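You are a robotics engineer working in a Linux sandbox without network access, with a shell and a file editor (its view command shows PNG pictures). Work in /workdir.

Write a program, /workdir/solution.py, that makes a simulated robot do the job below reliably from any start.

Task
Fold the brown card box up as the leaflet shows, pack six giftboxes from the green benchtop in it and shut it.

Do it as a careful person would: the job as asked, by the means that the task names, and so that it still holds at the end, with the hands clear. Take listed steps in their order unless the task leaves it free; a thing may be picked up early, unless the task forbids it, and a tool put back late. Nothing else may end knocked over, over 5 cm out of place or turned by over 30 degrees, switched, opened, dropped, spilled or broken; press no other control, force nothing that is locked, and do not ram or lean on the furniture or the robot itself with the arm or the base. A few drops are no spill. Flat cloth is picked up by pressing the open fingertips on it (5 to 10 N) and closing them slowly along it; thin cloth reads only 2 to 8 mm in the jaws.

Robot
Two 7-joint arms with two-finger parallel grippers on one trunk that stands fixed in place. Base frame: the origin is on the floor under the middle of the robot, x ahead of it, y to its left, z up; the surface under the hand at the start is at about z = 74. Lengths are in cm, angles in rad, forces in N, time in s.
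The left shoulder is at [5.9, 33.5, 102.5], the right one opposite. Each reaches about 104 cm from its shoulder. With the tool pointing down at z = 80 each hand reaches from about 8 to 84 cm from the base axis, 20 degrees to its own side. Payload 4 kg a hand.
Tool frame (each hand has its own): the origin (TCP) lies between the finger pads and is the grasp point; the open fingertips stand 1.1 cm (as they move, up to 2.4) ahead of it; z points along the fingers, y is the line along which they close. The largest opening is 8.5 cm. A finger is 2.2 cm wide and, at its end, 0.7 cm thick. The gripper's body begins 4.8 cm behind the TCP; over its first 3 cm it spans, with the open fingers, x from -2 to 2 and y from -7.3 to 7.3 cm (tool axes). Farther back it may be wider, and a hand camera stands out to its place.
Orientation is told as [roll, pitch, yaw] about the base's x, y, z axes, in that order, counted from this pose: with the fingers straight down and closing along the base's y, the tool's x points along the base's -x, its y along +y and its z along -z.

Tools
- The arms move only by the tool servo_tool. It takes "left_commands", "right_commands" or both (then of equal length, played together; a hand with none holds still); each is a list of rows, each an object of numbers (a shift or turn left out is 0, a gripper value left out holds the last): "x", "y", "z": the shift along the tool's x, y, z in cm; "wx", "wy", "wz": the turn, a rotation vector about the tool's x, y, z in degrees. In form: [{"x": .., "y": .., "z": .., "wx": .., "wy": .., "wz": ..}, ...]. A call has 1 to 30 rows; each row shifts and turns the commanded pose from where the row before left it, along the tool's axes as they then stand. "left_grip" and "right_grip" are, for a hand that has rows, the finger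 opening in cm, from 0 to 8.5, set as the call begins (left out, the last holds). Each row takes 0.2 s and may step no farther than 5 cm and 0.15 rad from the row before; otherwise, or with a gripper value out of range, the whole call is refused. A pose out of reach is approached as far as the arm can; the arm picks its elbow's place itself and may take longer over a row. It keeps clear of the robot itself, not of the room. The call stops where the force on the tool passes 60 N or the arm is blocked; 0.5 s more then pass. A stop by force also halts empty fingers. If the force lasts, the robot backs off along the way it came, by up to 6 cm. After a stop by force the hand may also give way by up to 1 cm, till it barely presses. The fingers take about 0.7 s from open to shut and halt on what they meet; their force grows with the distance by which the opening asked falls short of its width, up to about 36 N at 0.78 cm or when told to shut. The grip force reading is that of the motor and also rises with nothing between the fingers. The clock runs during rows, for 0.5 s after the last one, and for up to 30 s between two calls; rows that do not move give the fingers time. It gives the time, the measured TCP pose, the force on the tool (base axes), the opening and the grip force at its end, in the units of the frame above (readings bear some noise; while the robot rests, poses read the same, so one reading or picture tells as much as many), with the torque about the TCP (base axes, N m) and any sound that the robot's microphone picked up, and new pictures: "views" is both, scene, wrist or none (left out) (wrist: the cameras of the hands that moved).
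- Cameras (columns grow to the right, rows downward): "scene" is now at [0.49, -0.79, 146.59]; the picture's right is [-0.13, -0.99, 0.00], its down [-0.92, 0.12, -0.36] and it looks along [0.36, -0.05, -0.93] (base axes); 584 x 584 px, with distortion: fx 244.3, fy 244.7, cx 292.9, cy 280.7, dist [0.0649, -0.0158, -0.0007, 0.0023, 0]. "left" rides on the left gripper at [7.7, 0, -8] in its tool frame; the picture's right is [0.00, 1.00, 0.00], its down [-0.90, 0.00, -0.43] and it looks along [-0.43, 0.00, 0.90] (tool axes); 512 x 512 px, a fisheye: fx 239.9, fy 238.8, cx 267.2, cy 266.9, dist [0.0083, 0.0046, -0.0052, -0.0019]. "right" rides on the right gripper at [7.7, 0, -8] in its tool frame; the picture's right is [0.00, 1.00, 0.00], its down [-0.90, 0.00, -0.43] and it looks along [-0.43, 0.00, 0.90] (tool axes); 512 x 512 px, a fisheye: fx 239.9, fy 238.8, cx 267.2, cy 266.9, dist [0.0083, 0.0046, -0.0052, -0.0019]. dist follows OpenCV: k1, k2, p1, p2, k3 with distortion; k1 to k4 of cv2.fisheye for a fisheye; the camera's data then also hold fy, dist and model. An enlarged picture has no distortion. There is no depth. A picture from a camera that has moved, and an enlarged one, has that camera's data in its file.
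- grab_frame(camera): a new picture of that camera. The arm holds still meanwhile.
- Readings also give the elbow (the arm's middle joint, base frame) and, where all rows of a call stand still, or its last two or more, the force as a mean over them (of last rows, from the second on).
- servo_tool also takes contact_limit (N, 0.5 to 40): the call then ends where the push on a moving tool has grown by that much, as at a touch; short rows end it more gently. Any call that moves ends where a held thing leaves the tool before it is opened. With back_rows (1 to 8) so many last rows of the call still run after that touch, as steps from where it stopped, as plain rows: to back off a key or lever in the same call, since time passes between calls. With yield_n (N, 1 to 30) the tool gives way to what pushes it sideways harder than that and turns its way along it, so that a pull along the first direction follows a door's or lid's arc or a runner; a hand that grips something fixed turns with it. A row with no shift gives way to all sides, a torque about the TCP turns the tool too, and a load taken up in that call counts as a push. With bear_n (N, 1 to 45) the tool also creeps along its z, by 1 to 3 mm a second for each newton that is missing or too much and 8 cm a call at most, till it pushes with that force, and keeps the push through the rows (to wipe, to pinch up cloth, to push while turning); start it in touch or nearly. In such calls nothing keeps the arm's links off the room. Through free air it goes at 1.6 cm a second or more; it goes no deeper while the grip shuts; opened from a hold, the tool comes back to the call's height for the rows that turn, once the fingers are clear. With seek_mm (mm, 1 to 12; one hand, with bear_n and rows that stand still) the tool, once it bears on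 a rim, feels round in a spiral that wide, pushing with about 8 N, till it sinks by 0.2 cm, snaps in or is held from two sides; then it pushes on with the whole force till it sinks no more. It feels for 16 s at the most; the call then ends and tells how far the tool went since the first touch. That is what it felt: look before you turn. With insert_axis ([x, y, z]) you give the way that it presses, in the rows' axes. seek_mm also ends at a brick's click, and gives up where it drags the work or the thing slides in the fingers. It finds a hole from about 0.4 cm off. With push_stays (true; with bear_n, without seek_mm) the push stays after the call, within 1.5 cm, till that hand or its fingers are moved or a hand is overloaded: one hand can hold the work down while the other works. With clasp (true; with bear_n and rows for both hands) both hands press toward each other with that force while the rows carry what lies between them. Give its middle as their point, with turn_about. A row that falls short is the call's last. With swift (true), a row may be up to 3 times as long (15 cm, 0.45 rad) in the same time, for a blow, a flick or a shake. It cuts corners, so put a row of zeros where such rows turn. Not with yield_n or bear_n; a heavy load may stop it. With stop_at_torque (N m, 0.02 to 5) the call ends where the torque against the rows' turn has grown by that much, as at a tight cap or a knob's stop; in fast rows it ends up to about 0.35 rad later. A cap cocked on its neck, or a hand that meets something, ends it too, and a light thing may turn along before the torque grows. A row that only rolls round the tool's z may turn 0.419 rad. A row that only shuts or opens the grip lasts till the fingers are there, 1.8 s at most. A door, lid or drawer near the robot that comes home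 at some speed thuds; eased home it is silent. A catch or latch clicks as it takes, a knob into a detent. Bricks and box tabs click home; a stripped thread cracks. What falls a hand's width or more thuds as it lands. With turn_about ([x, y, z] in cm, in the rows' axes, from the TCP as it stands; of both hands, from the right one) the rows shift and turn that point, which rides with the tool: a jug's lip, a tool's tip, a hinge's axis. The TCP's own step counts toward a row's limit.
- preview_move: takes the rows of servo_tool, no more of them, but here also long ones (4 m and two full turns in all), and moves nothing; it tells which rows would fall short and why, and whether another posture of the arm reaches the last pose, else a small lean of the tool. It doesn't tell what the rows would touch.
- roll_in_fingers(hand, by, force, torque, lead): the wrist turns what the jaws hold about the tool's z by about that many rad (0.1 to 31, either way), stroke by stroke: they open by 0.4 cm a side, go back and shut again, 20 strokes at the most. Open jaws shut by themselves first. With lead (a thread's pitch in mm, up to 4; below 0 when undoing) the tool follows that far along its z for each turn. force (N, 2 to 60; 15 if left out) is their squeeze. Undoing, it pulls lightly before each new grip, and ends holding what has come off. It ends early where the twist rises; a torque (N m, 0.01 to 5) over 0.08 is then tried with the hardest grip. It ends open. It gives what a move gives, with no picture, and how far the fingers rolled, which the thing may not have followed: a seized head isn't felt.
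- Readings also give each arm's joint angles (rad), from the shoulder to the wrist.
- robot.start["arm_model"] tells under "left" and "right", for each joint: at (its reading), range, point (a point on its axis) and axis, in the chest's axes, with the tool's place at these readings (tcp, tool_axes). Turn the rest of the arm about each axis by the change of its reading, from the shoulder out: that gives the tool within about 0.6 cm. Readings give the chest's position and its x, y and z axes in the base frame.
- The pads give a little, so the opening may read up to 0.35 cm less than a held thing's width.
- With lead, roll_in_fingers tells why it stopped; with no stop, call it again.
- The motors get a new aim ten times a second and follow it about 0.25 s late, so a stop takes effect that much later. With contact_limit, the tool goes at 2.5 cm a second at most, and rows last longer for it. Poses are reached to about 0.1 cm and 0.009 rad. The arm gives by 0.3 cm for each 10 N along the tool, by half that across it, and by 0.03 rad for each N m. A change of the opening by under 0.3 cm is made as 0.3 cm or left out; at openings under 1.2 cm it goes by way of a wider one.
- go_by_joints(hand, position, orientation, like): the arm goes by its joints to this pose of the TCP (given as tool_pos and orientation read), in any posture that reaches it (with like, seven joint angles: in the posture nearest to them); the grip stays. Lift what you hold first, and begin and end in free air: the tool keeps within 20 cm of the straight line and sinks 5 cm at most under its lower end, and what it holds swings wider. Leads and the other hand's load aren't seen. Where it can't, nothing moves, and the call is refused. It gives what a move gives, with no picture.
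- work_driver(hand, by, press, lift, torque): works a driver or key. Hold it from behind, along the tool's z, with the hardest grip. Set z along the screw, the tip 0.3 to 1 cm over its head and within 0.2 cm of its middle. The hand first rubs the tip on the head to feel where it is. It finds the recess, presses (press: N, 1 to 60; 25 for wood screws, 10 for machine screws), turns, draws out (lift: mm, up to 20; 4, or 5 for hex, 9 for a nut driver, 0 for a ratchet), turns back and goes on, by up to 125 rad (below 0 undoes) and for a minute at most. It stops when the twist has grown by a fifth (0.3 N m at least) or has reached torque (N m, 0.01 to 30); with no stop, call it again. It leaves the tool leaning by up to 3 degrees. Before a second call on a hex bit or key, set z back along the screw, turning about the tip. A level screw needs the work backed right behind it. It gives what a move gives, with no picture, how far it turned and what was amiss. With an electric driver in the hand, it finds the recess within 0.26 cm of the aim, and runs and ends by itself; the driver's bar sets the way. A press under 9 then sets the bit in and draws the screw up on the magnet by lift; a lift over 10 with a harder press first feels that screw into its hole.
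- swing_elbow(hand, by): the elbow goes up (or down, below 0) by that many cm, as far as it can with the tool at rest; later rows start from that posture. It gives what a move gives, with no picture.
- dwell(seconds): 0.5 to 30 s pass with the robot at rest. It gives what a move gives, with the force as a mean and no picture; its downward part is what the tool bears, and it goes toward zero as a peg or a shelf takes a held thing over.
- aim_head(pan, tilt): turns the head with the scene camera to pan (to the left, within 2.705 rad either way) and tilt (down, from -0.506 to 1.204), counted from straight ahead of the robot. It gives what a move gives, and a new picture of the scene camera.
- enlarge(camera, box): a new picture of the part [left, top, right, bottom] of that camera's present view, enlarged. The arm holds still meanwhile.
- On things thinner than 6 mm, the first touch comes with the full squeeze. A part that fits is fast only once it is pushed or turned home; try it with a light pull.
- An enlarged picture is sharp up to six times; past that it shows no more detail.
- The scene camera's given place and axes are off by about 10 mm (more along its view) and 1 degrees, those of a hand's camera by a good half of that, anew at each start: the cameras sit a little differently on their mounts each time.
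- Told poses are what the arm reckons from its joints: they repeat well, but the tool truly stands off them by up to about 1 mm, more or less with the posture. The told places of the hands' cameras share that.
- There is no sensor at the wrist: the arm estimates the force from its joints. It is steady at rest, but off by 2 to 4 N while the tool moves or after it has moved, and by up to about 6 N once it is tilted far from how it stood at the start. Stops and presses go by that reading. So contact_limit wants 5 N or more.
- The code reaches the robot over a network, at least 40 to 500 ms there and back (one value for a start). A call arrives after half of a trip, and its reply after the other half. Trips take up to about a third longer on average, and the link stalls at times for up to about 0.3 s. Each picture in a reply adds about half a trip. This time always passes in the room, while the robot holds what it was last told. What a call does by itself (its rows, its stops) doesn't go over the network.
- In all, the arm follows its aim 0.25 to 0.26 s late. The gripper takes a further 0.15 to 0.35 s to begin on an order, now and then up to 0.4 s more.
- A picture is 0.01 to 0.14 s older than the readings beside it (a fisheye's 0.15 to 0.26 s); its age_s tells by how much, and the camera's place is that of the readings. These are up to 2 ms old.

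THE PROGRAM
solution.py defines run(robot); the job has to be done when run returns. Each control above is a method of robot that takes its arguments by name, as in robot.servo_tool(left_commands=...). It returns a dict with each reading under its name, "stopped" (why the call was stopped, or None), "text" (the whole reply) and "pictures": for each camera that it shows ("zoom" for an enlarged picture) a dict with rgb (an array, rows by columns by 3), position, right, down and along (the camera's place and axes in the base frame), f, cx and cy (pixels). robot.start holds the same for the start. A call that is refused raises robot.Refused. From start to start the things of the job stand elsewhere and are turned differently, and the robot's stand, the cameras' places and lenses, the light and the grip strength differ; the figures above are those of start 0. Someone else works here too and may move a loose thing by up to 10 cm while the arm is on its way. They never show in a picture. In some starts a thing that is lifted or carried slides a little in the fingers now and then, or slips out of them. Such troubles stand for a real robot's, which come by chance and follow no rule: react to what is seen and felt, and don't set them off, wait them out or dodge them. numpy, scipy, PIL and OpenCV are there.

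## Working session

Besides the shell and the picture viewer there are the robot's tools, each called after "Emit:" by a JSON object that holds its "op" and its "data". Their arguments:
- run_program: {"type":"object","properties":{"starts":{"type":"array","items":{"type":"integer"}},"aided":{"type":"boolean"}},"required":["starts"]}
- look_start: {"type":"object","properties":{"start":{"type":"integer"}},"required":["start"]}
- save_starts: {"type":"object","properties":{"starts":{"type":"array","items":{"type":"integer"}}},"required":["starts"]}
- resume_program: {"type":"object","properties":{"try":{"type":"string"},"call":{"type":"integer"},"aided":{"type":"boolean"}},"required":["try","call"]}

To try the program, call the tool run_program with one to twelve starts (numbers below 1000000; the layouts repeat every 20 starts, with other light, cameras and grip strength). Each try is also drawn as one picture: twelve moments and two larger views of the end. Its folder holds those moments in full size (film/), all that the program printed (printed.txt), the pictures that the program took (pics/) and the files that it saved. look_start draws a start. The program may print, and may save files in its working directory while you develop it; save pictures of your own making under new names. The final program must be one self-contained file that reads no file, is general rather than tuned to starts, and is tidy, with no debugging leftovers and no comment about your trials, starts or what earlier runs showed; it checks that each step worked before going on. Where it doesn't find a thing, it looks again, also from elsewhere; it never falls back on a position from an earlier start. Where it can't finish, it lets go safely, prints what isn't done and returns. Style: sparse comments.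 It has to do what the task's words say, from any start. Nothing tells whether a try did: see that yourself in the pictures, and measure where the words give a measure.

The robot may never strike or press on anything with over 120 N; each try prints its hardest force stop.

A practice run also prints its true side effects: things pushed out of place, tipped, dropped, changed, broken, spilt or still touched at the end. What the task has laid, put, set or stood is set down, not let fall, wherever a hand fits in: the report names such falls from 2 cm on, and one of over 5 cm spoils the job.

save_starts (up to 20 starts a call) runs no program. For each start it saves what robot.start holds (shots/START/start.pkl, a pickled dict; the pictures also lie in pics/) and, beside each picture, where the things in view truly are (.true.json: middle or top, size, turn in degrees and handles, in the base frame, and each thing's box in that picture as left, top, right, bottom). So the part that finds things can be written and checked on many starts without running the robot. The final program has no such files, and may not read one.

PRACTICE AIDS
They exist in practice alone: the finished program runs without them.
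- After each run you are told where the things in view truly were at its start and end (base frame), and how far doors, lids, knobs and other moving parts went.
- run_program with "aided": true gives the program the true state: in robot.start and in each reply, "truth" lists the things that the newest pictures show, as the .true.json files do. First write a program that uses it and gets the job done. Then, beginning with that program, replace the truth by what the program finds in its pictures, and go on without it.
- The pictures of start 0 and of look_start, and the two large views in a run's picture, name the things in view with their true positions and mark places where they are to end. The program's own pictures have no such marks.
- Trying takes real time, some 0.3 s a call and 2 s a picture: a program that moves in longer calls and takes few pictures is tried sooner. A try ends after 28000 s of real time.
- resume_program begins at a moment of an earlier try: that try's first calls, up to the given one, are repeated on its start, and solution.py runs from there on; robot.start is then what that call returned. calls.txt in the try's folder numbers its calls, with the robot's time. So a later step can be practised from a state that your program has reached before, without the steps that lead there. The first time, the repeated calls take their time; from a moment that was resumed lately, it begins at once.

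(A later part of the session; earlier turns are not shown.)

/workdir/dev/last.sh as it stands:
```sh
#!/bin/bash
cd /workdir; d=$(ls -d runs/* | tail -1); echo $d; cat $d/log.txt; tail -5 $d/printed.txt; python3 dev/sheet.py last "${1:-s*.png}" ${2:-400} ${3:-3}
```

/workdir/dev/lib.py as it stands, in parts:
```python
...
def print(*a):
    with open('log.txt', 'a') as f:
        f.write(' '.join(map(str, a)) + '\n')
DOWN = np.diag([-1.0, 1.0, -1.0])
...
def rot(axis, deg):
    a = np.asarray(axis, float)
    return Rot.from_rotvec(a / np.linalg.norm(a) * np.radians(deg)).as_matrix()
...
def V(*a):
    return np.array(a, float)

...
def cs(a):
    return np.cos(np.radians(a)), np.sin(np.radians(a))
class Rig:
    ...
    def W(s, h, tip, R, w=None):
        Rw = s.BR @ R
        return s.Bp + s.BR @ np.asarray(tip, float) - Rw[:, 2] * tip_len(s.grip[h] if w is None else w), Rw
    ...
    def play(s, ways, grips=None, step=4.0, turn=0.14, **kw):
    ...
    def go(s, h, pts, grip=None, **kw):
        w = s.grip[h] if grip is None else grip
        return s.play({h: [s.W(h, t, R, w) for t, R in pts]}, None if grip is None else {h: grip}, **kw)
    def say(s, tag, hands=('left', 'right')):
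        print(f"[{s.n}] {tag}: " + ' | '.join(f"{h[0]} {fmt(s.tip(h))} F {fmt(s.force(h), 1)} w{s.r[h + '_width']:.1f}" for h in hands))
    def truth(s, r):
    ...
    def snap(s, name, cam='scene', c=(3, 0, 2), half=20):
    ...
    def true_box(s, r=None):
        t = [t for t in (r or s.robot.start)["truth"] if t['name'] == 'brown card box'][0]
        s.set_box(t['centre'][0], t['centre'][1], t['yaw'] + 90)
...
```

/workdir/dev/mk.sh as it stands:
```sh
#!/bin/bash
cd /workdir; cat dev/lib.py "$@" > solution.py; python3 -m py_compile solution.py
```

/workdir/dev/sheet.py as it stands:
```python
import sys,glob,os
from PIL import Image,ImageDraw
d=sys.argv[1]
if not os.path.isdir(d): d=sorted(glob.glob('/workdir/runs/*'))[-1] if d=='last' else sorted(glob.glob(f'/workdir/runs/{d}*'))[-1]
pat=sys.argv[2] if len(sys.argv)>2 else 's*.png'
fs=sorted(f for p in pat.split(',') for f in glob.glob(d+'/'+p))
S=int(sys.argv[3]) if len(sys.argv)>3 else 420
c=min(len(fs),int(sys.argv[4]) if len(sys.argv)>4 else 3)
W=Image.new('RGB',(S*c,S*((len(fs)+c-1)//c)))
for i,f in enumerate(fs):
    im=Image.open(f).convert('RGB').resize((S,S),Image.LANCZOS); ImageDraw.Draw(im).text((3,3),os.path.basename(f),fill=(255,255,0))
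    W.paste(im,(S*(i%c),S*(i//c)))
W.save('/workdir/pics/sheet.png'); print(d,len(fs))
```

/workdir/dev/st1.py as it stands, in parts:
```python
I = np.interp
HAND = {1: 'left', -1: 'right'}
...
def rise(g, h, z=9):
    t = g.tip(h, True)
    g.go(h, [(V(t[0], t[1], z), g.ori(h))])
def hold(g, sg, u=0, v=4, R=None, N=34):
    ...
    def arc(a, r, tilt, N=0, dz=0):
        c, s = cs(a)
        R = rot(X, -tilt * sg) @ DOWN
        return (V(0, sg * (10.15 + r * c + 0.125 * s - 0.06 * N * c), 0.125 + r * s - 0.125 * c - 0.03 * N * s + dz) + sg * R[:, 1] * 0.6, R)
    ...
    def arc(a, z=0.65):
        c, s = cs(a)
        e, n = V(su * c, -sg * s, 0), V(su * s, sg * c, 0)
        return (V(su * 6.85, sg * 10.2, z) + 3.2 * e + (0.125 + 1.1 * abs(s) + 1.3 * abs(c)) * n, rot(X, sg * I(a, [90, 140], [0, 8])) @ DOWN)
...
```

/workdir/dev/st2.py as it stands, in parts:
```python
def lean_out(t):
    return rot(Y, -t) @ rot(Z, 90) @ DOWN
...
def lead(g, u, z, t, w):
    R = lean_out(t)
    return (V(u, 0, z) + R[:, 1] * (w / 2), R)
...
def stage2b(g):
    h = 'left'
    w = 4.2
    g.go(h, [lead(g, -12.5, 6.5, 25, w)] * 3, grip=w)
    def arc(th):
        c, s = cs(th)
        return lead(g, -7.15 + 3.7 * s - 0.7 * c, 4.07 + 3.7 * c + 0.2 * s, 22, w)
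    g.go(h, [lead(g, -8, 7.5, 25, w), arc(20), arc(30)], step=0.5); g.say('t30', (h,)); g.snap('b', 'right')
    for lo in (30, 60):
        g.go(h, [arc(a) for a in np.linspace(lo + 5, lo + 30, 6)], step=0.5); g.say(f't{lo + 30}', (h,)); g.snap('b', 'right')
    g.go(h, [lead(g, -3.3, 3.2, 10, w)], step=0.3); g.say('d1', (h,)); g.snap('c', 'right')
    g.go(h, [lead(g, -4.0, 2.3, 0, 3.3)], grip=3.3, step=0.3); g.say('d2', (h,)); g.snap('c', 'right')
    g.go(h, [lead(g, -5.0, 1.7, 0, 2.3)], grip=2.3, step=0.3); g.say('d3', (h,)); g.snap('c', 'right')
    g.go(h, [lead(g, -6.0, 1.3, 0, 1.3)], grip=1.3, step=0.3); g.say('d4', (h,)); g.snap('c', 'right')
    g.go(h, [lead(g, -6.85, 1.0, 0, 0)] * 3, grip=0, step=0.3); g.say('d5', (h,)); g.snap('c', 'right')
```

```bash
cd /workdir
cat >> dev/st2.py <<'EOF'
def tilt(g, su, top, lean, shift, dwell=8, up=0.0):
    R0 = rot(Y, -su * lean) @ DOWN
    piv = V(su * 7.15, 0, 0.125)
    def pose(sg, a, w=0.25, back=0):
        Q = rot(Y, su * a)
        p = V(up, sg * 10.15, 1.2) - back * R0[:, 2]
        return g.W(HAND[sg], piv + Q @ (p - piv) + V(shift * a / top, 0, -0.2 * min(1, a / 15)), Q @ R0, w)
    g.play({h: [pose(sg, 0, 3, 8), pose(sg, 0, 3, 0.3)] for sg, h in HAND.items()}, {'left': 3, 'right': 3}, step=2)
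    g.play({h: [pose(sg, 0)] * 4 for sg, h in HAND.items()}, {'left': 0, 'right': 0}); g.say('pinched')
    g.play({h: [pose(sg, a) for a in np.linspace(0, top, 20)[1:]] for sg, h in HAND.items()}); g.say('tilted'); g.snap('tilt', 'left'); g.snap('tilt')
    g.robot.dwell(seconds=dwell); g.n += 1
    g.play({h: [pose(sg, a) for a in np.linspace(top, 0, 20)[1:]] for sg, h in HAND.items()}); g.say('back')
    g.play({h: [pose(sg, 0, 3, 0.3)] * 3 for sg, h in HAND.items()}, {'left': 3, 'right': 3})
    g.play({h: [pose(sg, 0, 3, 8)] for sg, h in HAND.items()}, views='both'); print(g.n, g.truth(g.r))
EOF
python3 - <<'EOF'
s=open('/workdir/dev/st2.py').read()
s=s.replace("    g.go(h, [lead(g, -12.5, 6.5, 25, w)] * 3, grip=w)\n","    g.go(h, [lead(g, -12, 14, 10, w), lead(g, -16.5, 9, 25, w), lead(g, -16, 4.5, 25, w)], grip=w)\n    g.go(h, [lead(g, -13, 5.2, 25, w), lead(g, -10.5, 6.5, 25, w)], step=0.5); g.say('t0', (h,)); g.snap('b', 'right')\n")
open('/workdir/dev/st2.py','w').write(s)
EOF
cat > dev/x.py <<'EOF'
def run(robot):
    g = Rig(robot); g.true_box()
    tilt(g, -1, 70, 30, 8); g.true_box(g.r)
    g.go('left', [((-8, 14, 14), DOWN)])
    g.go('right', [((4, -6, 9), DOWN)], grip=0)
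    hold(g, -1, 4, 3, rot(X, 20) @ rot(Y, 15) @ DOWN, 38)
    stage2b(g)
EOF
dev/mk.sh dev/st1.py dev/st2.py dev/x.py
```

```text
(no output)
```

Emit:
{"op": "resume_program", "data": {"try": "runs/022_start0", "call": 73, "aided": true}}

```text
start 0: the program ran to its end; ended at 250 s after 34 calls; force stops 0; side effects: order box is still touched; order box front is still touched; order box roll is still touched; order box inner is still touched; picture: runs/023_start0/film.png
truly, at the start (base frame, cm): brown card box middle [42.2, 2.9, 74.1], turned -91.0 degrees; giftbox middle [28.6, 23.1, 74.8], turned -115.0 degrees; brown card box inside top [42.4, 2.9, 74.3], turned -91.0 degrees; giftbox middle [42.4, 23.7, 74.8], turned -90.0 degrees; giftbox middle [52.7, -21.5, 74.8], turned -63.0 degrees; giftbox middle [29.4, -20.5, 74.8], turned -96.0 degrees; giftbox middle [51.0, 22.2, 74.8], turned -61.0 degrees; giftbox middle [38.8, -16.4, 74.8], turned -116.0 degrees; brown card box right back ear middle [51.0, -9.3, 74.1], turned to 0.0 degrees (shut 90.0, open 0.0); brown card box right lid wing middle [60.0, -8.6, 74.1], turned to 0.0 degrees (shut 90.0, open 0.0); brown card box right side middle [42.0, -9.2, 74.1], turned to 0.0 degrees (shut 90.0, open 0.0); brown card box left back ear middle [51.5, 14.8, 74.1], turned to 0.0 degrees (shut 90.0, open 0.0); brown card box left side middle [42.5, 15.0, 74.1], turned to 0.0 degrees (shut 90.0, open 0.0); brown card box back wall middle [51.3, 2.8, 74.1], turned to -0.0 degrees (shut 90.0, open 0.0); brown card box lid middle [59.9, 2.6, 74.1], turned to 0.0 degrees (shut 90.0, open 0.0); brown card box right front ear middle [32.7, -9.0, 74.1], turned to 0.0 degrees (shut 90.0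, open 0.0)
truly, at the end (base frame, cm): brown card box middle [42.1, 2.8, 74.1], turned -91.0 degrees; giftbox middle [28.6, 23.1, 74.8], turned -115.0 degrees; brown card box inside top [42.2, 2.8, 74.3], turned -91.0 degrees; giftbox middle [42.4, 23.7, 74.8], turned -90.0 degrees; giftbox middle [52.7, -21.5, 74.8], turned -63.0 degrees; giftbox middle [29.4, -20.5, 74.8], turned -96.0 degrees; giftbox middle [51.0, 22.2, 74.8], turned -61.0 degrees; giftbox middle [38.8, -16.4, 74.8], turned -116.0 degrees; brown card box wall top middle [34.9, 2.9, 78.4], turned to 5.4 degrees (shut 90.0, open 0.0); brown card box front wall middle [34.9, 2.9, 76.1], turned to 89.1 degrees (shut 90.0, open 0.0); brown card box inner wall middle [35.1, 2.9, 80.6], turned to 0.7 degrees (shut 90.0, open 0.0); brown card box right back ear middle [48.8, -5.4, 76.2], turned to 87.3 degrees (shut 90.0, open 0.0); brown card box back wall middle [51.2, 2.6, 74.1], turned to 0.0 degrees (shut 90.0, open 0.0); brown card box right front ear middle [35.1, -4.9, 76.2], turned to 89.4 degrees (shut 90.0, open 0.0); brown card box right side middle [41.8, -7.5, 76.1], turned to 87.6 degrees (shut 90.0, open 0.0); brown card box left front ear middle [35.4, 10.8, 76.2], turned to 90.1 degrees (shut 90.0, open 0.0)
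truly, parts that move: brown card box right back ear turns from 90 (shut) to 0 (open) degrees: 0 at the start, -33.1 to 150.2 on the way, 87.3 at the end; brown card box right lid wing turns from 90 (shut) to 0 (open) degrees: 0 at the start, 0 to 0 on the way, 0 at the end; brown card box right side turns from 90 (shut) to 0 (open) degrees: 0 at the start, 0 to 147.6 on the way, 87.6 at the end; brown card box left back ear turns from 90 (shut) to 0 (open) degrees: 0 at the start, -27.9 to 153 on the way, 88.7 at the end; brown card box left side turns from 90 (shut) to 0 (open) degrees: 0 at the start, 0 to 146.3 on the way, 87 at the end; brown card box back wall turns from 90 (shut) to 0 (open) degrees: -0 at the start, -0.5 to 2.9 on the way, 0 at the end; brown card box lid turns from 90 (shut) to 0 (open) degrees: 0 at the start, 0 to 0 on the way, -0 at the end; brown card box right front ear turns from 90 (shut) to 0 (open) degrees: 0 at the start, -33.1 to 152.6 on the way, 89.4 at the end
```

```bash
cd /workdir; dev/last.sh 's*.png' 330 4
```

```text
runs/023_start0
[2] pinched: l (-0.02 10.14 1.26) F (-0.7 1.6 -0.2) w0.3 | r (0.08 -10.12 1.09) F (-0.1 0.4 0.0) w0.3
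[3] tilted: l (2.17 10.17 7.12) F (-0.1 -1.5 4.2) w0.3 | r (2.07 -10.10 7.18) F (0.8 -0.1 8.7) w0.3
[4] tilt: BOX (3.0 0.1 6.7) dyaw -1 tilt 66 S:90/89 EF:90/88 EB:89/87 F:66/?/? 
[5] tilt: BOX (3.0 0.1 6.7) dyaw -1 tilt 66 S:90/89 EF:90/88 EB:89/87 F:66/?/? 
[7] back: l (0.20 10.17 1.61) F (-0.0 1.8 7.7) w0.3 | r (0.18 -10.10 1.45) F (-3.0 0.9 6.8) w0.3
9 S:87/88 EF:90/88 EB:89/87 
hold (-2.3 -3.4 14.0) (0.4 1.6 24.5) (-1.4 -1.5 30.8) (3.67 -3.43 -1.15) (4.04 -3.00 0.47)
[17] t0: l (-12.48 -0.03 5.75) F (1.1 -0.2 -0.8) w4.2
[18] b: S:?/88 EF:90/88 EB:?/87 F:36/0/0 
[19] t30: l (-8.01 -0.08 6.81) F (-0.7 -1.2 2.1) w4.2
[20] b: S:?/88 EF:90/88 EB:?/87 F:47/34/12 
[21] t60: l (-6.46 -0.14 5.60) F (-4.0 -0.3 7.1) w4.2
[22] b: S:?/88 EF:90/88 EB:?/87 F:66/35/11 
[23] t90: l (-5.63 -0.05 3.63) F (-4.0 -0.2 2.9) w4.2
[24] b: S:?/88 EF:90/89 EB:?/87 F:82/23/8 
[25] d1: l (-5.57 -0.00 2.84) F (-4.2 -0.9 0.7) w4.2
[26] c: S:?/88 EF:90/89 EB:?/87 F:80/23/8 
[27] d2: l (-5.78 -0.02 2.34) F (-2.7 -0.4 1.3) w3.4
[28] c: S:?/88 EF:90/89 EB:?/87 F:86/23/8 
[29] d3: l (-6.29 -0.01 1.72) F (-1.2 0.1 2.5) w2.3
[30] c: S:?/88 EF:90/89 EB:?/87 F:86/22/8 
[31] d4: l (-6.74 -0.05 1.52) F (-1.3 0.4 3.2) w1.2
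[32] c: S:?/88 EF:90/89 EB:?/87 F:88/13/4 
[33] d5: l (-7.07 -0.09 1.38) F (-4.7 0.9 7.3) w0.3
[34] c: S:?/88 EF:90/89 EB:?/87 F:89/5/1 
/workdir/runs/023_start0 11
```

```bash
cd /workdir; python3 - <<'EOF'
s=open('/workdir/dev/st2.py').read()
a=s.index("    g.go(h, [lead(g, -12, 14, 10, w)"); b=s.index("    def arc(th):")
s=s[:a]+'''    g.go(h, [lead(g, -12, 14, 10, w), lead(g, -17, 9, 25, w), lead(g, -16.5, 2.8, 25, w)], grip=w)
    g.go(h, [lead(g, u, z, 25, w) for u, z in ((-14, 3.0), (-12.5, 4.2), (-11, 5.3))], step=0.5); g.say('t0', (h,)); g.snap('b', 'right')
    g.go(h, [lead(g, u, z, 25, w) for u, z in ((-9.5, 6.2), (-8, 6.8))], step=0.5); g.say('t0', (h,)); g.snap('b', 'right')
'''+s[b:]
s=s.replace("[lead(g, -8, 7.5, 25, w), arc(20), arc(30)]","[arc(20), arc(30)]")
open('/workdir/dev/st2.py','w').write(s)
EOF
cat > dev/x.py <<'EOF'
def run(robot):
    g = Rig(robot); g.true_box(robot.grab_frame(camera='right'))
    stage2b(g)
EOF
dev/mk.sh dev/st1.py dev/st2.py dev/x.py; sed -n 80,92p runs/023_start0/calls.txt
```

```text
80 211.5 s servo_tool
81 213.4 s servo_tool
82 214.5 s servo_tool
83 216.4 s servo_tool
84 218.1 s servo_tool
85 220.2 s servo_tool
86 221.7 s servo_tool
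87 223.5 s servo_tool
88 224.8 s servo_tool
89 229.2 s servo_tool
90 232.5 s servo_tool
91 232.7 s grab_frame
92 236.1 s servo_tool
```

Emit:
{"op": "resume_program", "data": {"try": "runs/023_start0", "call": 88, "aided": true}}

```text
start 0: the program ran to its end; ended at 254 s after 22 calls; force stops 0; side effects: order box is still touched; order box front is still touched; order box inner is still touched; picture: runs/024_start0/film.png
truly, at the start (base frame, cm): brown card box middle [42.2, 2.9, 74.1], turned -91.0 degrees; giftbox middle [28.6, 23.1, 74.8], turned -115.0 degrees; brown card box inside top [42.4, 2.9, 74.3], turned -91.0 degrees; giftbox middle [42.4, 23.7, 74.8], turned -90.0 degrees; giftbox middle [52.7, -21.5, 74.8], turned -63.0 degrees; giftbox middle [29.4, -20.5, 74.8], turned -96.0 degrees; giftbox middle [51.0, 22.2, 74.8], turned -61.0 degrees; giftbox middle [38.8, -16.4, 74.8], turned -116.0 degrees; brown card box right back ear middle [51.0, -9.3, 74.1], turned to 0.0 degrees (shut 90.0, open 0.0); brown card box right lid wing middle [60.0, -8.6, 74.1], turned to 0.0 degrees (shut 90.0, open 0.0); brown card box right side middle [42.0, -9.2, 74.1], turned to 0.0 degrees (shut 90.0, open 0.0); brown card box left back ear middle [51.5, 14.8, 74.1], turned to 0.0 degrees (shut 90.0, open 0.0); brown card box left side middle [42.5, 15.0, 74.1], turned to 0.0 degrees (shut 90.0, open 0.0); brown card box back wall middle [51.3, 2.8, 74.1], turned to -0.0 degrees (shut 90.0, open 0.0); brown card box lid middle [59.9, 2.6, 74.1], turned to 0.0 degrees (shut 90.0, open 0.0); brown card box right front ear middle [32.7, -9.0, 74.1], turned to 0.0 degrees (shut 90.0, open 0.0)
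truly, at the end (base frame, cm): brown card box middle [42.1, 2.8, 74.1], turned -91.0 degrees; giftbox middle [28.6, 23.1, 74.8], turned -115.0 degrees; brown card box inside top [42.2, 2.8, 74.3], turned -91.0 degrees; giftbox middle [42.4, 23.7, 74.8], turned -90.0 degrees; giftbox middle [52.7, -21.5, 74.8], turned -63.0 degrees; giftbox middle [29.4, -20.5, 74.8], turned -96.0 degrees; giftbox middle [51.0, 22.2, 74.8], turned -61.0 degrees; giftbox middle [38.8, -16.4, 74.8], turned -116.0 degrees; brown card box wall top middle [34.7, 2.9, 78.2], turned to 65.5 degrees (shut 90.0, open 0.0); brown card box inner wall middle [36.7, 2.9, 79.1], turned to 9.9 degrees (shut 90.0, open 0.0); brown card box front wall middle [34.6, 2.9, 76.1], turned to 82.1 degrees (shut 90.0, open 0.0); brown card box right back ear middle [48.8, -5.4, 76.2], turned to 87.3 degrees (shut 90.0, open 0.0); brown card box back wall middle [51.2, 2.6, 74.1], turned to 0.0 degrees (shut 90.0, open 0.0); brown card box right side middle [41.8, -7.5, 76.1], turned to 87.2 degrees (shut 90.0, open 0.0); brown card box right front ear middle [35.0, -4.9, 76.2], turned to 89.3 degrees (shut 90.0, open 0.0); brown card box left front ear middle [35.5, 10.8, 76.2], turned to 91.0 degrees (shut 90.0, open 0.0)
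truly, parts that move: brown card box right back ear turns from 90 (shut) to 0 (open) degrees: 0 at the start, 0 to 87.4 on the way, 87.3 at the end; brown card box right lid wing turns from 90 (shut) to 0 (open) degrees: 0 at the start, 0 to 0 on the way, 0 at the end; brown card box right side turns from 90 (shut) to 0 (open) degrees: 0 at the start, 0 to 89.9 on the way, 87.2 at the end; brown card box left back ear turns from 90 (shut) to 0 (open) degrees: 0 at the start, 0 to 88.7 on the way, 88.7 at the end; brown card box left side turns from 90 (shut) to 0 (open) degrees: 0 at the start, 0 to 90.4 on the way, 87 at the end; brown card box back wall turns from 90 (shut) to 0 (open) degrees: -0 at the start, -0.5 to 2.9 on the way, 0 at the end; brown card box lid turns from 90 (shut) to 0 (open) degrees: 0 at the start, 0 to 0 on the way, -0 at the end; brown card box right front ear turns from 90 (shut) to 0 (open) degrees: 0 at the start, 0 to 102.5 on the way, 89.3 at the end
```

```bash
cd /workdir; dev/last.sh 's*.png' 330 4
```

```text
runs/024_start0
[2] t0: l (-12.93 0.01 4.32) F (-0.4 -0.8 -1.7) w4.2
[3] b: S:?/88 EF:90/88 EB:?/87 F:63/4/3 
[4] t0: l (-9.97 0.02 5.88) F (-1.1 -0.5 -0.1) w4.2
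[5] b: S:?/88 EF:90/89 EB:?/87 F:86/5/4 
[6] t30: l (-7.93 -0.07 6.70) F (-1.8 0.5 1.7) w4.2
[7] b: S:?/88 EF:90/90 EB:?/87 F:91/10/8 
[8] t60: l (-6.25 -0.17 5.64) F (-1.2 -0.4 7.0) w4.4
[9] b: S:?/88 EF:91/90 EB:?/87 F:91/30/13 
[10] t90: l (-5.48 -0.20 3.92) F (-1.6 -0.8 9.7) w4.4
[11] b: S:?/88 EF:91/91 EB:?/87 F:91/49/11 
[12] d1: l (-5.42 -0.20 3.32) F (-3.3 -0.7 10.7) w4.6
[13] c: S:?/88 EF:92/92 EB:?/87 F:91/59/10 
[14] d2: l (-5.98 -0.17 2.59) F (-6.8 0.9 7.8) w3.7
[15] c: S:?/87 EF:102/102 EB:?/87 F:91/56/7 
[16] d3: l (-6.18 -0.19 2.40) F (-1.8 2.3 17.0) w3.3
[17] c: S:?/87 EF:91/90 EB:?/87 F:90/57/9 
[18] d4: l (-6.37 -0.19 2.34) F (1.5 3.5 21.3) w3.3
[19] c: S:?/87 EF:91/89 EB:?/87 F:87/59/9 
[20] d5: l (-6.63 -0.22 2.16) F (0.6 3.8 24.3) w3.4
[21] c: S:?/87 EF:91/89 EB:?/87 F:82/65/10 
/workdir/runs/024_start0 10
```

View /workdir/pics/sheet.png

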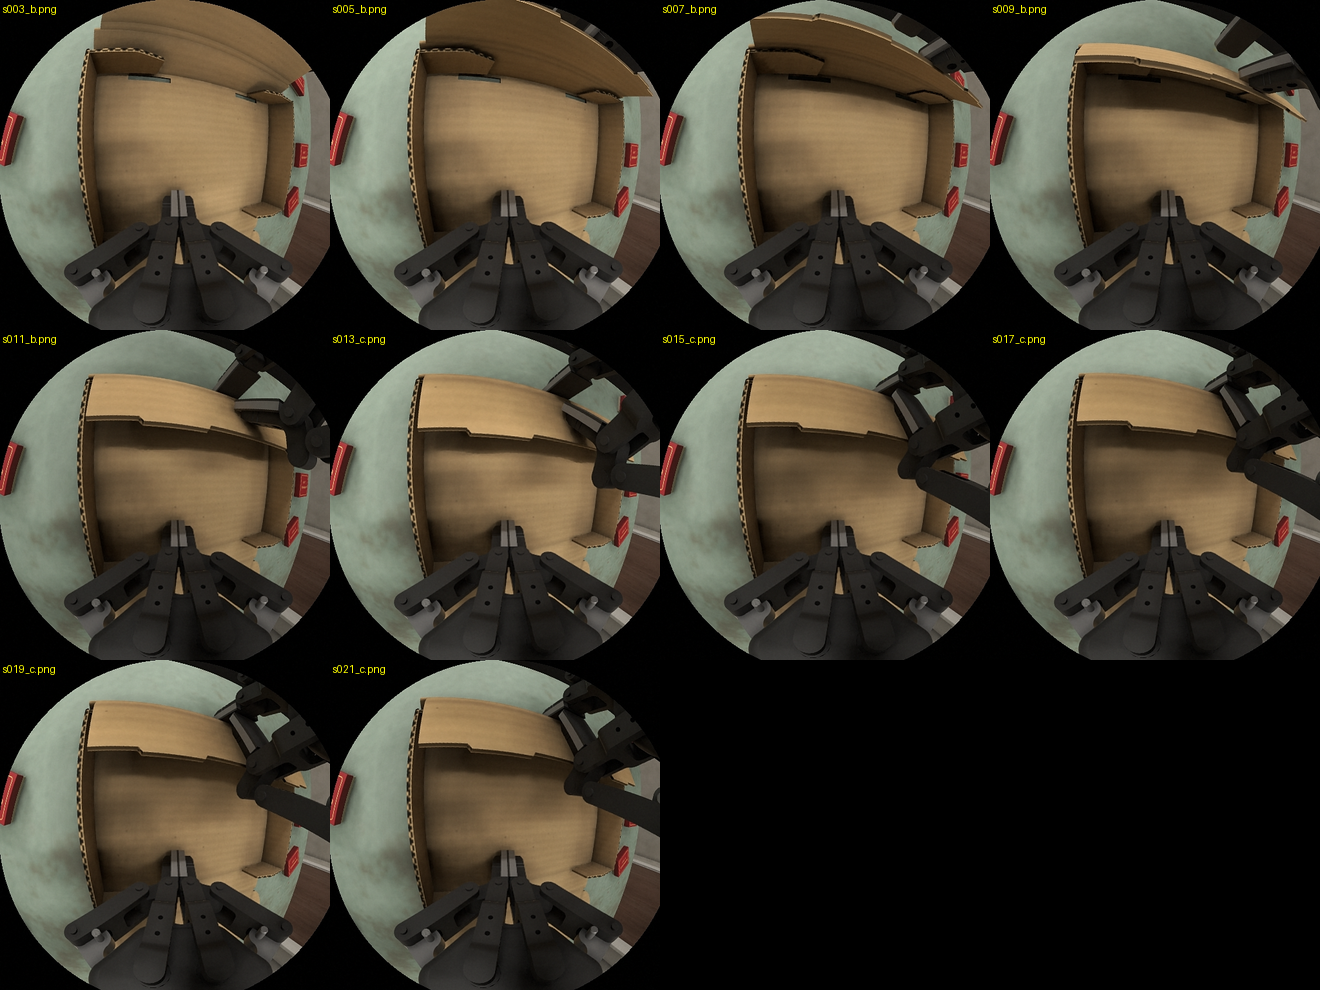

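```bash
cd /workdir
cat >> dev/st2.py <<'EOF'
def closed_at(P, n, t, extra=0):
    R = lean_out(t); k = abs(n @ R[:, 1])
    return (P + n * (0.125 + max(0.6 * k, 1.3 * k + 0.7 * (n @ R[:, 2])) - extra), R)
def precrease(g, top=132):
    h = 'left'
    g.go(h, [((-12, 0, 14), lean_out(10)), ((-17, 0, 9), lean_out(25)), ((-16.5, 0, 2.6), lean_out(25))], grip=0)
    g.go(h, [((u, 0, z), lean_out(25)) for u, z in ((-14.3, 2.8), (-12.8, 4.0), (-11.2, 5.2), (-9.7, 6.2), (-8.3, 6.9))], step=0.5); g.say('t0', (h,))
    def arc(th):
        c, s = cs(th); d, n = V(s, 0, c), V(-c, 0, s)
        P = V(-7.15, 0, 4.075) + 3.2 * d if th <= 90 else V(-6.5, 0, 4.075) + I(th, [90, 135], [2.55, 3.3]) * d
        return closed_at(P, n, I(th, [60, 130], [25, 10]), I(th, [0, 25], [0, 0.35]))
    for lo, hi in ((0, 60), (60, 90), (90, 110), (110, top)):
        g.go(h, [arc(a) for a in np.linspace(lo, hi, 11)[1:]]); g.say(f't{hi}', (h,)); g.snap('p', 'right')
    g.robot.dwell(seconds=8); g.n += 1
    g.go(h, [arc(a) for a in np.linspace(top, 60, 11)[1:]] + [((-7, 0, 8), lean_out(25)), ((-11, 0, 9), lean_out(25))], step=0.8); g.snap('rel', 'right')
def tuck(g):
    h = 'left'; w = 4.2
    g.go(h, [lead(g, -11, 9, 30, w), lead(g, -9.5, 6, 30, w)], grip=w)
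    g.go(h, [lead(g, u, z, 30, w) for u, z in ((-7, 5.8), (-5, 5.2), (-3.6, 4.4))], step=0.4); g.say('t90', (h,)); g.snap('b', 'right')
    g.go(h, [lead(g, -3.3, 3.2, 15, w)], step=0.3); g.say('d1', (h,)); g.snap('c', 'right')
    g.go(h, [lead(g, -4.0, 2.3, 0, 3.3)], grip=3.3, step=0.3); g.say('d2', (h,)); g.snap('c', 'right')
    g.go(h, [lead(g, -5.0, 1.7, 0, 2.3)], grip=2.3, step=0.3); g.say('d3', (h,)); g.snap('c', 'right')
    g.go(h, [lead(g, -6.0, 1.3, 0, 1.3)], grip=1.3, step=0.3); g.say('d4', (h,)); g.snap('c', 'right')
    g.go(h, [lead(g, -6.85, 1.0, 0, 0)] * 3, grip=0, step=0.3); g.say('d5', (h,)); g.snap('c', 'right')
EOF
cat > dev/x.py <<'EOF'
def run(robot):
    g = Rig(robot); g.true_box(robot.grab_frame(camera='right')); g.n += 1
    precrease(g); tuck(g)
EOF
dev/mk.sh dev/st1.py dev/st2.py dev/x.py
```

```text
(no output)
```

Emit:
{"op": "resume_program", "data": {"try": "runs/023_start0", "call": 88, "aided": true}}

```text
start 0: the program ran to its end; ended at 277 s after 27 calls; force stops 0; side effects: order box is still touched; order box front is still touched; order box inner is still touched; picture: runs/025_start0/film.png
truly, at the start (base frame, cm): brown card box middle [42.2, 2.9, 74.1], turned -91.0 degrees; giftbox middle [28.6, 23.1, 74.8], turned -115.0 degrees; brown card box inside top [42.4, 2.9, 74.3], turned -91.0 degrees; giftbox middle [42.4, 23.7, 74.8], turned -90.0 degrees; giftbox middle [52.7, -21.5, 74.8], turned -63.0 degrees; giftbox middle [29.4, -20.5, 74.8], turned -96.0 degrees; giftbox middle [51.0, 22.2, 74.8], turned -61.0 degrees; giftbox middle [38.8, -16.4, 74.8], turned -116.0 degrees; brown card box right back ear middle [51.0, -9.3, 74.1], turned to 0.0 degrees (shut 90.0, open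 0.0); brown card box right lid wing middle [60.0, -8.6, 74.1], turned to 0.0 degrees (shut 90.0, open 0.0); brown card box right side middle [42.0, -9.2, 74.1], turned to 0.0 degrees (shut 90.0, open 0.0); brown card box left back ear middle [51.5, 14.8, 74.1], turned to 0.0 degrees (shut 90.0, open 0.0); brown card box left side middle [42.5, 15.0, 74.1], turned to 0.0 degrees (shut 90.0, open 0.0); brown card box back wall middle [51.3, 2.8, 74.1], turned to -0.0 degrees (shut 90.0, open 0.0); brown card box lid middle [59.9, 2.6, 74.1], turned to 0.0 degrees (shut 90.0, open 0.0); brown card box right front ear middle [32.7, -9.0, 74.1], turned to 0.0 degrees (shut 90.0, open 0.0)
truly, at the end (base frame, cm): brown card box middle [42.1, 2.8, 74.1], turned -91.0 degrees; giftbox middle [28.6, 23.1, 74.8], turned -115.0 degrees; brown card box inside top [42.2, 2.8, 74.3], turned -91.0 degrees; giftbox middle [42.4, 23.7, 74.8], turned -90.0 degrees; giftbox middle [52.7, -21.5, 74.8], turned -63.0 degrees; giftbox middle [29.4, -20.5, 74.8], turned -96.0 degrees; giftbox middle [51.0, 22.2, 74.8], turned -61.0 degrees; giftbox middle [38.8, -16.4, 74.8], turned -116.0 degrees; brown card box wall top middle [35.1, 2.9, 78.0], turned to 94.7 degrees (shut 90.0, open 0.0); brown card box inner wall middle [36.2, 2.9, 76.3], turned to 63.2 degrees (shut 90.0, open 0.0); brown card box front wall middle [34.8, 2.9, 76.1], turned to 88.3 degrees (shut 90.0, open 0.0); brown card box right back ear middle [48.8, -5.3, 76.1], turned to 87.3 degrees (shut 90.0, open 0.0); brown card box back wall middle [51.2, 2.6, 74.1], turned to 0.0 degrees (shut 90.0, open 0.0); brown card box right side middle [41.8, -7.4, 76.1], turned to 90.3 degrees (shut 90.0, open 0.0); brown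 card box right front ear middle [35.0, -4.8, 76.1], turned to 89.4 degrees (shut 90.0, open 0.0); brown card box left front ear middle [35.4, 10.6, 76.1], turned to 89.4 degrees (shut 90.0, open 0.0)
truly, parts that move: brown card box right back ear turns from 90 (shut) to 0 (open) degrees: 0 at the start, 0 to 87.3 on the way, 87.3 at the end; brown card box right lid wing turns from 90 (shut) to 0 (open) degrees: 0 at the start, 0 to 0 on the way, 0 at the end; brown card box right side turns from 90 (shut) to 0 (open) degrees: 0 at the start, 0 to 91.9 on the way, 90.3 at the end; brown card box left back ear turns from 90 (shut) to 0 (open) degrees: 0 at the start, 0 to 88.7 on the way, 88.7 at the end; brown card box left side turns from 90 (shut) to 0 (open) degrees: 0 at the start, 0 to 87 on the way, 87 at the end; brown card box back wall turns from 90 (shut) to 0 (open) degrees: -0 at the start, -0 to -0 on the way, 0 at the end; brown card box lid turns from 90 (shut) to 0 (open) degrees: 0 at the start, 0 to 0 on the way, -0 at the end; brown card box right front ear turns from 90 (shut) to 0 (open) degrees: 0 at the start, 0 to 106.3 on the way, 89.4 at the end
```

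```bash
cd /workdir; dev/last.sh 's*.png' 300 4
```

```text
runs/025_start0
[3] t0: l (-8.34 -0.02 6.86) F (-0.7 -0.5 0.5) w0.0
[4] t60: l (-4.38 -0.07 5.67) F (-3.7 1.1 3.3) w0.0
[5] p: S:?/87 EF:106/106 EB:?/87 F:92/50/12 
[6] t90: l (-3.89 -0.11 4.36) F (-0.7 0.7 6.7) w0.0
[7] p: S:?/87 EF:104/103 EB:?/87 F:91/79/10 
[8] t110: l (-3.81 -0.09 4.01) F (-5.6 2.8 16.3) w0.0
[9] p: S:?/88 EF:104/103 EB:?/87 F:91/82/15 
[10] t132: l (-3.56 -0.14 2.68) F (-0.1 -0.3 9.2) w0.0
[11] p: S:?/92 EF:95/95 EB:?/87 F:91/99/23 
[14] rel: S:?/88 EF:?/89 EB:89/87 F:53/58/9 
[16] t90: l (-5.39 -0.05 3.45) F (0.1 -3.1 2.8) w4.2
[17] b: S:?/88 EF:90/89 EB:?/87 F:88/76/12 
[18] d1: l (-5.28 0.05 2.85) F (1.1 0.3 3.2) w4.2
[19] c: S:?/89 EF:90/89 EB:?/87 F:88/91/15 
[20] d2: l (-5.70 -0.10 2.54) F (-0.3 0.9 5.3) w3.4
[21] c: S:?/90 EF:90/90 EB:?/87 F:87/98/24 
[22] d3: l (-6.10 -0.11 2.13) F (1.1 0.8 9.5) w2.5
[23] c: S:?/90 EF:90/90 EB:?/87 F:88/98/42 
[24] d4: l (-6.39 -0.10 1.91) F (2.9 0.4 13.3) w1.8
[25] c: S:?/90 EF:89/89 EB:?/87 F:88/97/59 
[26] d5: l (-6.41 -0.10 1.94) F (4.4 3.2 19.6) w1.8
[27] c: S:?/90 EF:89/89 EB:?/87 F:88/95/63 
/workdir/runs/025_start0 11
```

View /workdir/pics/sheet.png

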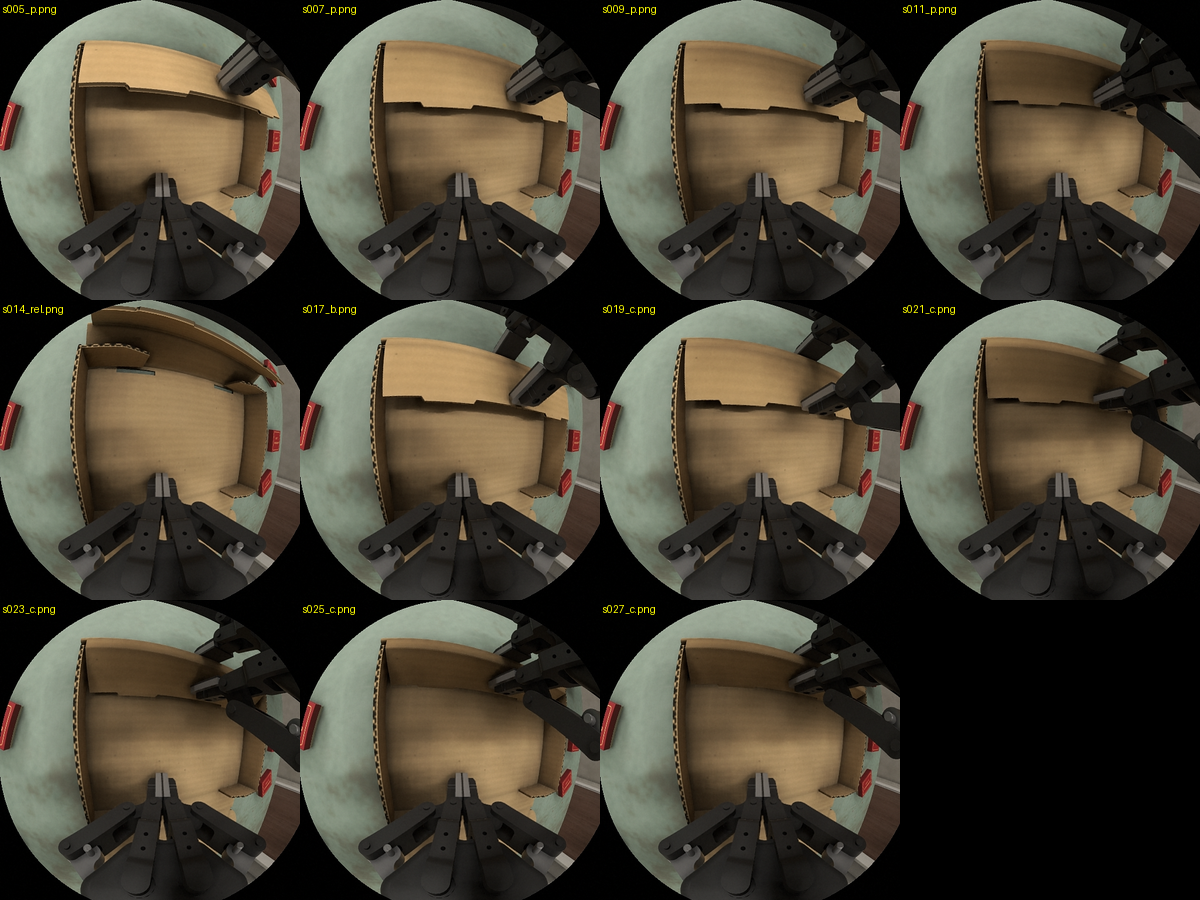

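```bash
cd /workdir; tail -1 runs/025_start0/calls.txt; cat > dev/x.py <<'EOF'
def run(robot):
    g = Rig(robot); g.true_box(); h = 'left'; g.grip[h] = 1.8
    g.go(h, [lead(g, -4.7, 1.5, 0, 2.7), lead(g, -4.7, 0.65, 0, 2.7)], grip=2.7, step=0.3); g.say('low', (h,)); g.snap('c', 'right')
    for w, z in ((1.9, 0.65), (1.3, 0.7), (0, 0.8)):
        g.go(h, [((-7.3 + max(w, 0.9) / 2, 0, z), lean_out(0))] * 4, grip=w, step=0.3); g.say(f'w{w}', (h,)); print(g.r['left_gripper_force']); g.snap('c', 'right')
    g.go(h, [((-6.85, 0, 0.0), lean_out(0))] * 3, step=0.2); g.say('down', (h,)); g.snap('c', 'right')
    g.go(h, [((-6.7, 0, 0.8), lean_out(0))] * 3, grip=1.3); g.say('open', (h,)); g.snap('c', 'right')
    g.go(h, [((-6.5, 0, 0.8), lean_out(0))] * 3, grip=2.5); g.say('open', (h,)); g.snap('c', 'right')
EOF
dev/mk.sh dev/st1.py dev/st2.py dev/x.py
```

```text
115 277.2 s grab_frame
```

Emit:
{"op": "resume_program", "data": {"try": "runs/025_start0", "call": 115, "aided": true}}

```text
start 0: the program ran to its end; ended at 293 s after 14 calls; force stops 0; side effects: order box is still touched; picture: runs/026_start0/film.png
truly, at the start (base frame, cm): brown card box middle [42.2, 2.9, 74.1], turned -91.0 degrees; giftbox middle [28.6, 23.1, 74.8], turned -115.0 degrees; brown card box inside top [42.4, 2.9, 74.3], turned -91.0 degrees; giftbox middle [42.4, 23.7, 74.8], turned -90.0 degrees; giftbox middle [52.7, -21.5, 74.8], turned -63.0 degrees; giftbox middle [29.4, -20.5, 74.8], turned -96.0 degrees; giftbox middle [51.0, 22.2, 74.8], turned -61.0 degrees; giftbox middle [38.8, -16.4, 74.8], turned -116.0 degrees; brown card box right back ear middle [51.0, -9.3, 74.1], turned to 0.0 degrees (shut 90.0, open 0.0); brown card box right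 lid wing middle [60.0, -8.6, 74.1], turned to 0.0 degrees (shut 90.0, open 0.0); brown card box right side middle [42.0, -9.2, 74.1], turned to 0.0 degrees (shut 90.0, open 0.0); brown card box left back ear middle [51.5, 14.8, 74.1], turned to 0.0 degrees (shut 90.0, open 0.0); brown card box left side middle [42.5, 15.0, 74.1], turned to 0.0 degrees (shut 90.0, open 0.0); brown card box back wall middle [51.3, 2.8, 74.1], turned to -0.0 degrees (shut 90.0, open 0.0); brown card box lid middle [59.9, 2.6, 74.1], turned to 0.0 degrees (shut 90.0, open 0.0); brown card box right front ear middle [32.7, -9.0, 74.1], turned to 0.0 degrees (shut 90.0, open 0.0)
truly, at the end (base frame, cm): brown card box middle [42.0, 2.8, 74.1], turned -91.0 degrees; giftbox middle [28.6, 23.1, 74.8], turned -115.0 degrees; brown card box inside top [42.2, 2.8, 74.3], turned -91.0 degrees; giftbox middle [42.4, 23.7, 74.8], turned -90.0 degrees; giftbox middle [52.7, -21.5, 74.8], turned -63.0 degrees; giftbox middle [29.4, -20.5, 74.8], turned -96.0 degrees; giftbox middle [51.0, 22.2, 74.8], turned -61.0 degrees; giftbox middle [38.8, -16.4, 74.8], turned -116.0 degrees; brown card box inner wall middle [35.5, 2.9, 76.3], turned to 101.9 degrees (shut 90.0, open 0.0); brown card box front wall middle [34.8, 2.9, 76.1], turned to 89.4 degrees (shut 90.0, open 0.0); brown card box wall top middle [35.1, 2.9, 78.1], turned to 76.8 degrees (shut 90.0, open 0.0); brown card box right back ear middle [48.8, -5.3, 76.2], turned to 87.3 degrees (shut 90.0, open 0.0); brown card box back wall middle [51.1, 2.6, 74.2], turned to 0.0 degrees (shut 90.0, open 0.0); brown card box left front ear middle [35.3, 10.7, 76.2], turned to 89.5 degrees (shut 90.0, open 0.0); brown card box right front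 ear middle [35.0, -4.9, 76.2], turned to 89.5 degrees (shut 90.0, open 0.0); brown card box right side middle [41.8, -7.4, 76.1], turned to 88.1 degrees (shut 90.0, open 0.0)
truly, parts that move: brown card box right back ear turns from 90 (shut) to 0 (open) degrees: 0 at the start, 0 to 87.3 on the way, 87.3 at the end; brown card box right lid wing turns from 90 (shut) to 0 (open) degrees: 0 at the start, 0 to 0 on the way, 0 at the end; brown card box right side turns from 90 (shut) to 0 (open) degrees: 0 at the start, 0 to 91.9 on the way, 88.1 at the end; brown card box left back ear turns from 90 (shut) to 0 (open) degrees: 0 at the start, 0 to 88.7 on the way, 88.7 at the end; brown card box left side turns from 90 (shut) to 0 (open) degrees: 0 at the start, 0 to 87 on the way, 87 at the end; brown card box back wall turns from 90 (shut) to 0 (open) degrees: -0 at the start, -0 to -0 on the way, 0 at the end; brown card box lid turns from 90 (shut) to 0 (open) degrees: 0 at the start, 0 to 0 on the way, -0 at the end; brown card box right front ear turns from 90 (shut) to 0 (open) degrees: 0 at the start, 0 to 106.3 on the way, 89.5 at the end
```

```bash
cd /workdir; dev/last.sh 's*.png' 300 4
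```

```text
runs/026_start0
[1] low: l (-6.33 -0.04 0.27) F (2.5 2.1 10.7) w2.8
[2] c: S:?/90 EF:89/89 EB:?/87 F:88/97/59 
[3] w1.9: l (-6.19 -0.03 0.26) F (7.0 0.5 8.3) w2.4
15.9
[4] c: S:?/90 EF:89/89 EB:?/87 F:88/94/64 
[5] w1.3: l (-6.55 -0.07 0.30) F (7.4 0.5 7.0) w1.7
14.0
[6] c: S:?/88 EF:89/89 EB:?/87 F:88/76/93 
[7] w0: l (-6.95 -0.06 0.35) F (6.0 0.4 6.6) w0.9
32.4
[8] c: S:?/88 EF:90/90 EB:?/87 F:90/70/110 
[9] down: l (-6.94 -0.06 0.33) F (3.9 3.8 24.5) w0.9
[10] c: S:?/88 EF:90/90 EB:?/87 F:90/73/108 
[11] open: l (-7.13 -0.06 0.29) F (1.2 -0.4 6.7) w1.3
[12] c: S:?/88 EF:90/90 EB:?/87 F:90/75/106 
[13] open: l (-6.99 -0.06 0.13) F (0.6 -1.7 4.4) w2.6
[14] c: S:?/88 EF:90/90 EB:?/87 F:89/77/102 
/workdir/runs/026_start0 7
```

```bash
cd /workdir; cat > dev/x.py <<'EOF'
def run(robot):
    g = Rig(robot); g.true_box(); h = 'left'; g.grip[h] = 2.5
    R = lean_out(0)
    g.go(h, [((-6.8, 0, 7), R)], step=1); g.say('up', (h,))
    g.go(h, [((-6.5, 0, 6), R)] * 3, grip=0); g.say('up', (h,))
    for z in (4.4, 4.0, 3.7, 3.4, 3.1, 2.8):
        g.go(h, [((-6.5, 0, z), R)] * 2, step=0.3); g.say(f'z{z}', (h,)); print([l for l in g.r['text'].split('\n') if not l.startswith(('left', 'right', 'chest', 'head'))], [k for k in g.r if k not in robot.start]); g.snap('c', 'right')
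    g.go(h, [((-6.5, 0, 8), R)], step=0.5); g.snap('c', 'right'); g.snap('c', 'left')
    rise(g, 'right')
    g.play({h: [g.W(h, (-3, sg * 18, 14), DOWN, 0)] for sg, h in HAND.items()}, views='both'); print(g.n, g.truth(g.r)); g.snap('all')
EOF
dev/mk.sh dev/st1.py dev/st2.py dev/x.py
```

```text
(no output)
```

Emit:
{"op": "resume_program", "data": {"try": "runs/026_start0", "call": 129, "aided": true}}

```text
start 0: the program ran to its end; ended at 317 s after 21 calls; force stops 0; side effects: none; picture: runs/027_start0/film.png
truly, at the start (base frame, cm): brown card box middle [42.2, 2.9, 74.1], turned -91.0 degrees; giftbox middle [28.6, 23.1, 74.8], turned -115.0 degrees; brown card box inside top [42.4, 2.9, 74.3], turned -91.0 degrees; giftbox middle [42.4, 23.7, 74.8], turned -90.0 degrees; giftbox middle [52.7, -21.5, 74.8], turned -63.0 degrees; giftbox middle [29.4, -20.5, 74.8], turned -96.0 degrees; giftbox middle [51.0, 22.2, 74.8], turned -61.0 degrees; giftbox middle [38.8, -16.4, 74.8], turned -116.0 degrees; brown card box right back ear middle [51.0, -9.3, 74.1], turned to 0.0 degrees (shut 90.0, open 0.0); brown card box right lid wing middle [60.0, -8.6, 74.1], turned to 0.0 degrees (shut 90.0, open 0.0); brown card box right side middle [42.0, -9.2, 74.1], turned to 0.0 degrees (shut 90.0, open 0.0); brown card box left back ear middle [51.5, 14.8, 74.1], turned to 0.0 degrees (shut 90.0, open 0.0); brown card box left side middle [42.5, 15.0, 74.1], turned to 0.0 degrees (shut 90.0, open 0.0); brown card box back wall middle [51.3, 2.8, 74.1], turned to -0.0 degrees (shut 90.0, open 0.0); brown card box lid middle [59.9, 2.6, 74.1], turned to 0.0 degrees (shut 90.0, open 0.0); brown card box right front ear middle [32.7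, -9.0, 74.1], turned to 0.0 degrees (shut 90.0, open 0.0)
truly, at the end (base frame, cm): brown card box middle [41.8, 2.5, 74.1], turned -91.0 degrees; giftbox middle [28.6, 23.1, 74.8], turned -115.0 degrees; brown card box inside top [41.9, 2.5, 74.3], turned -91.0 degrees; giftbox middle [42.4, 23.7, 74.8], turned -90.0 degrees; giftbox middle [52.7, -21.5, 74.8], turned -63.0 degrees; giftbox middle [29.4, -20.5, 74.8], turned -96.0 degrees; giftbox middle [51.0, 22.2, 74.8], turned -61.0 degrees; giftbox middle [38.8, -16.4, 74.8], turned -116.0 degrees; brown card box right side middle [41.6, -7.7, 76.1], turned to 89.5 degrees (shut 90.0, open 0.0); brown card box left side middle [42.0, 12.6, 76.1], turned to 89.5 degrees (shut 90.0, open 0.0); brown card box right back ear middle [48.5, -5.6, 76.1], turned to 87.3 degrees (shut 90.0, open 0.0); brown card box left back ear middle [48.8, 10.3, 76.1], turned to 88.6 degrees (shut 90.0, open 0.0); brown card box wall top middle [34.9, 2.6, 78.0], turned to 92.6 degrees (shut 90.0, open 0.0); brown card box inner wall middle [35.3, 2.6, 76.1], turned to 86.3 degrees (shut 90.0, open 0.0); brown card box front wall middle [34.6, 2.6, 76.1], turned to 89.2 degrees (shut 90.0, open 0.0); brown card box back wall middle [50.9, 2.3, 74.2], turned to 0.0 degrees (shut 90.0, open 0.0)
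truly, parts that move: brown card box right back ear turns from 90 (shut) to 0 (open) degrees: 0 at the start, 0 to 87.3 on the way, 87.3 at the end; brown card box right lid wing turns from 90 (shut) to 0 (open) degrees: 0 at the start, 0 to 0 on the way, 0 at the end; brown card box right side turns from 90 (shut) to 0 (open) degrees: 0 at the start, 0 to 90.3 on the way, 89.5 at the end; brown card box left back ear turns from 90 (shut) to 0 (open) degrees: 0 at the start, 0 to 88.7 on the way, 88.6 at the end; brown card box left side turns from 90 (shut) to 0 (open) degrees: 0 at the start, 0 to 90.2 on the way, 89.5 at the end; brown card box back wall turns from 90 (shut) to 0 (open) degrees: -0 at the start, -0 to -0 on the way, 0 at the end; brown card box lid turns from 90 (shut) to 0 (open) degrees: 0 at the start, 0 to 0 on the way, 0 at the end; brown card box right front ear turns from 90 (shut) to 0 (open) degrees: 0 at the start, 0 to 90.9 on the way, 89.5 at the end
```

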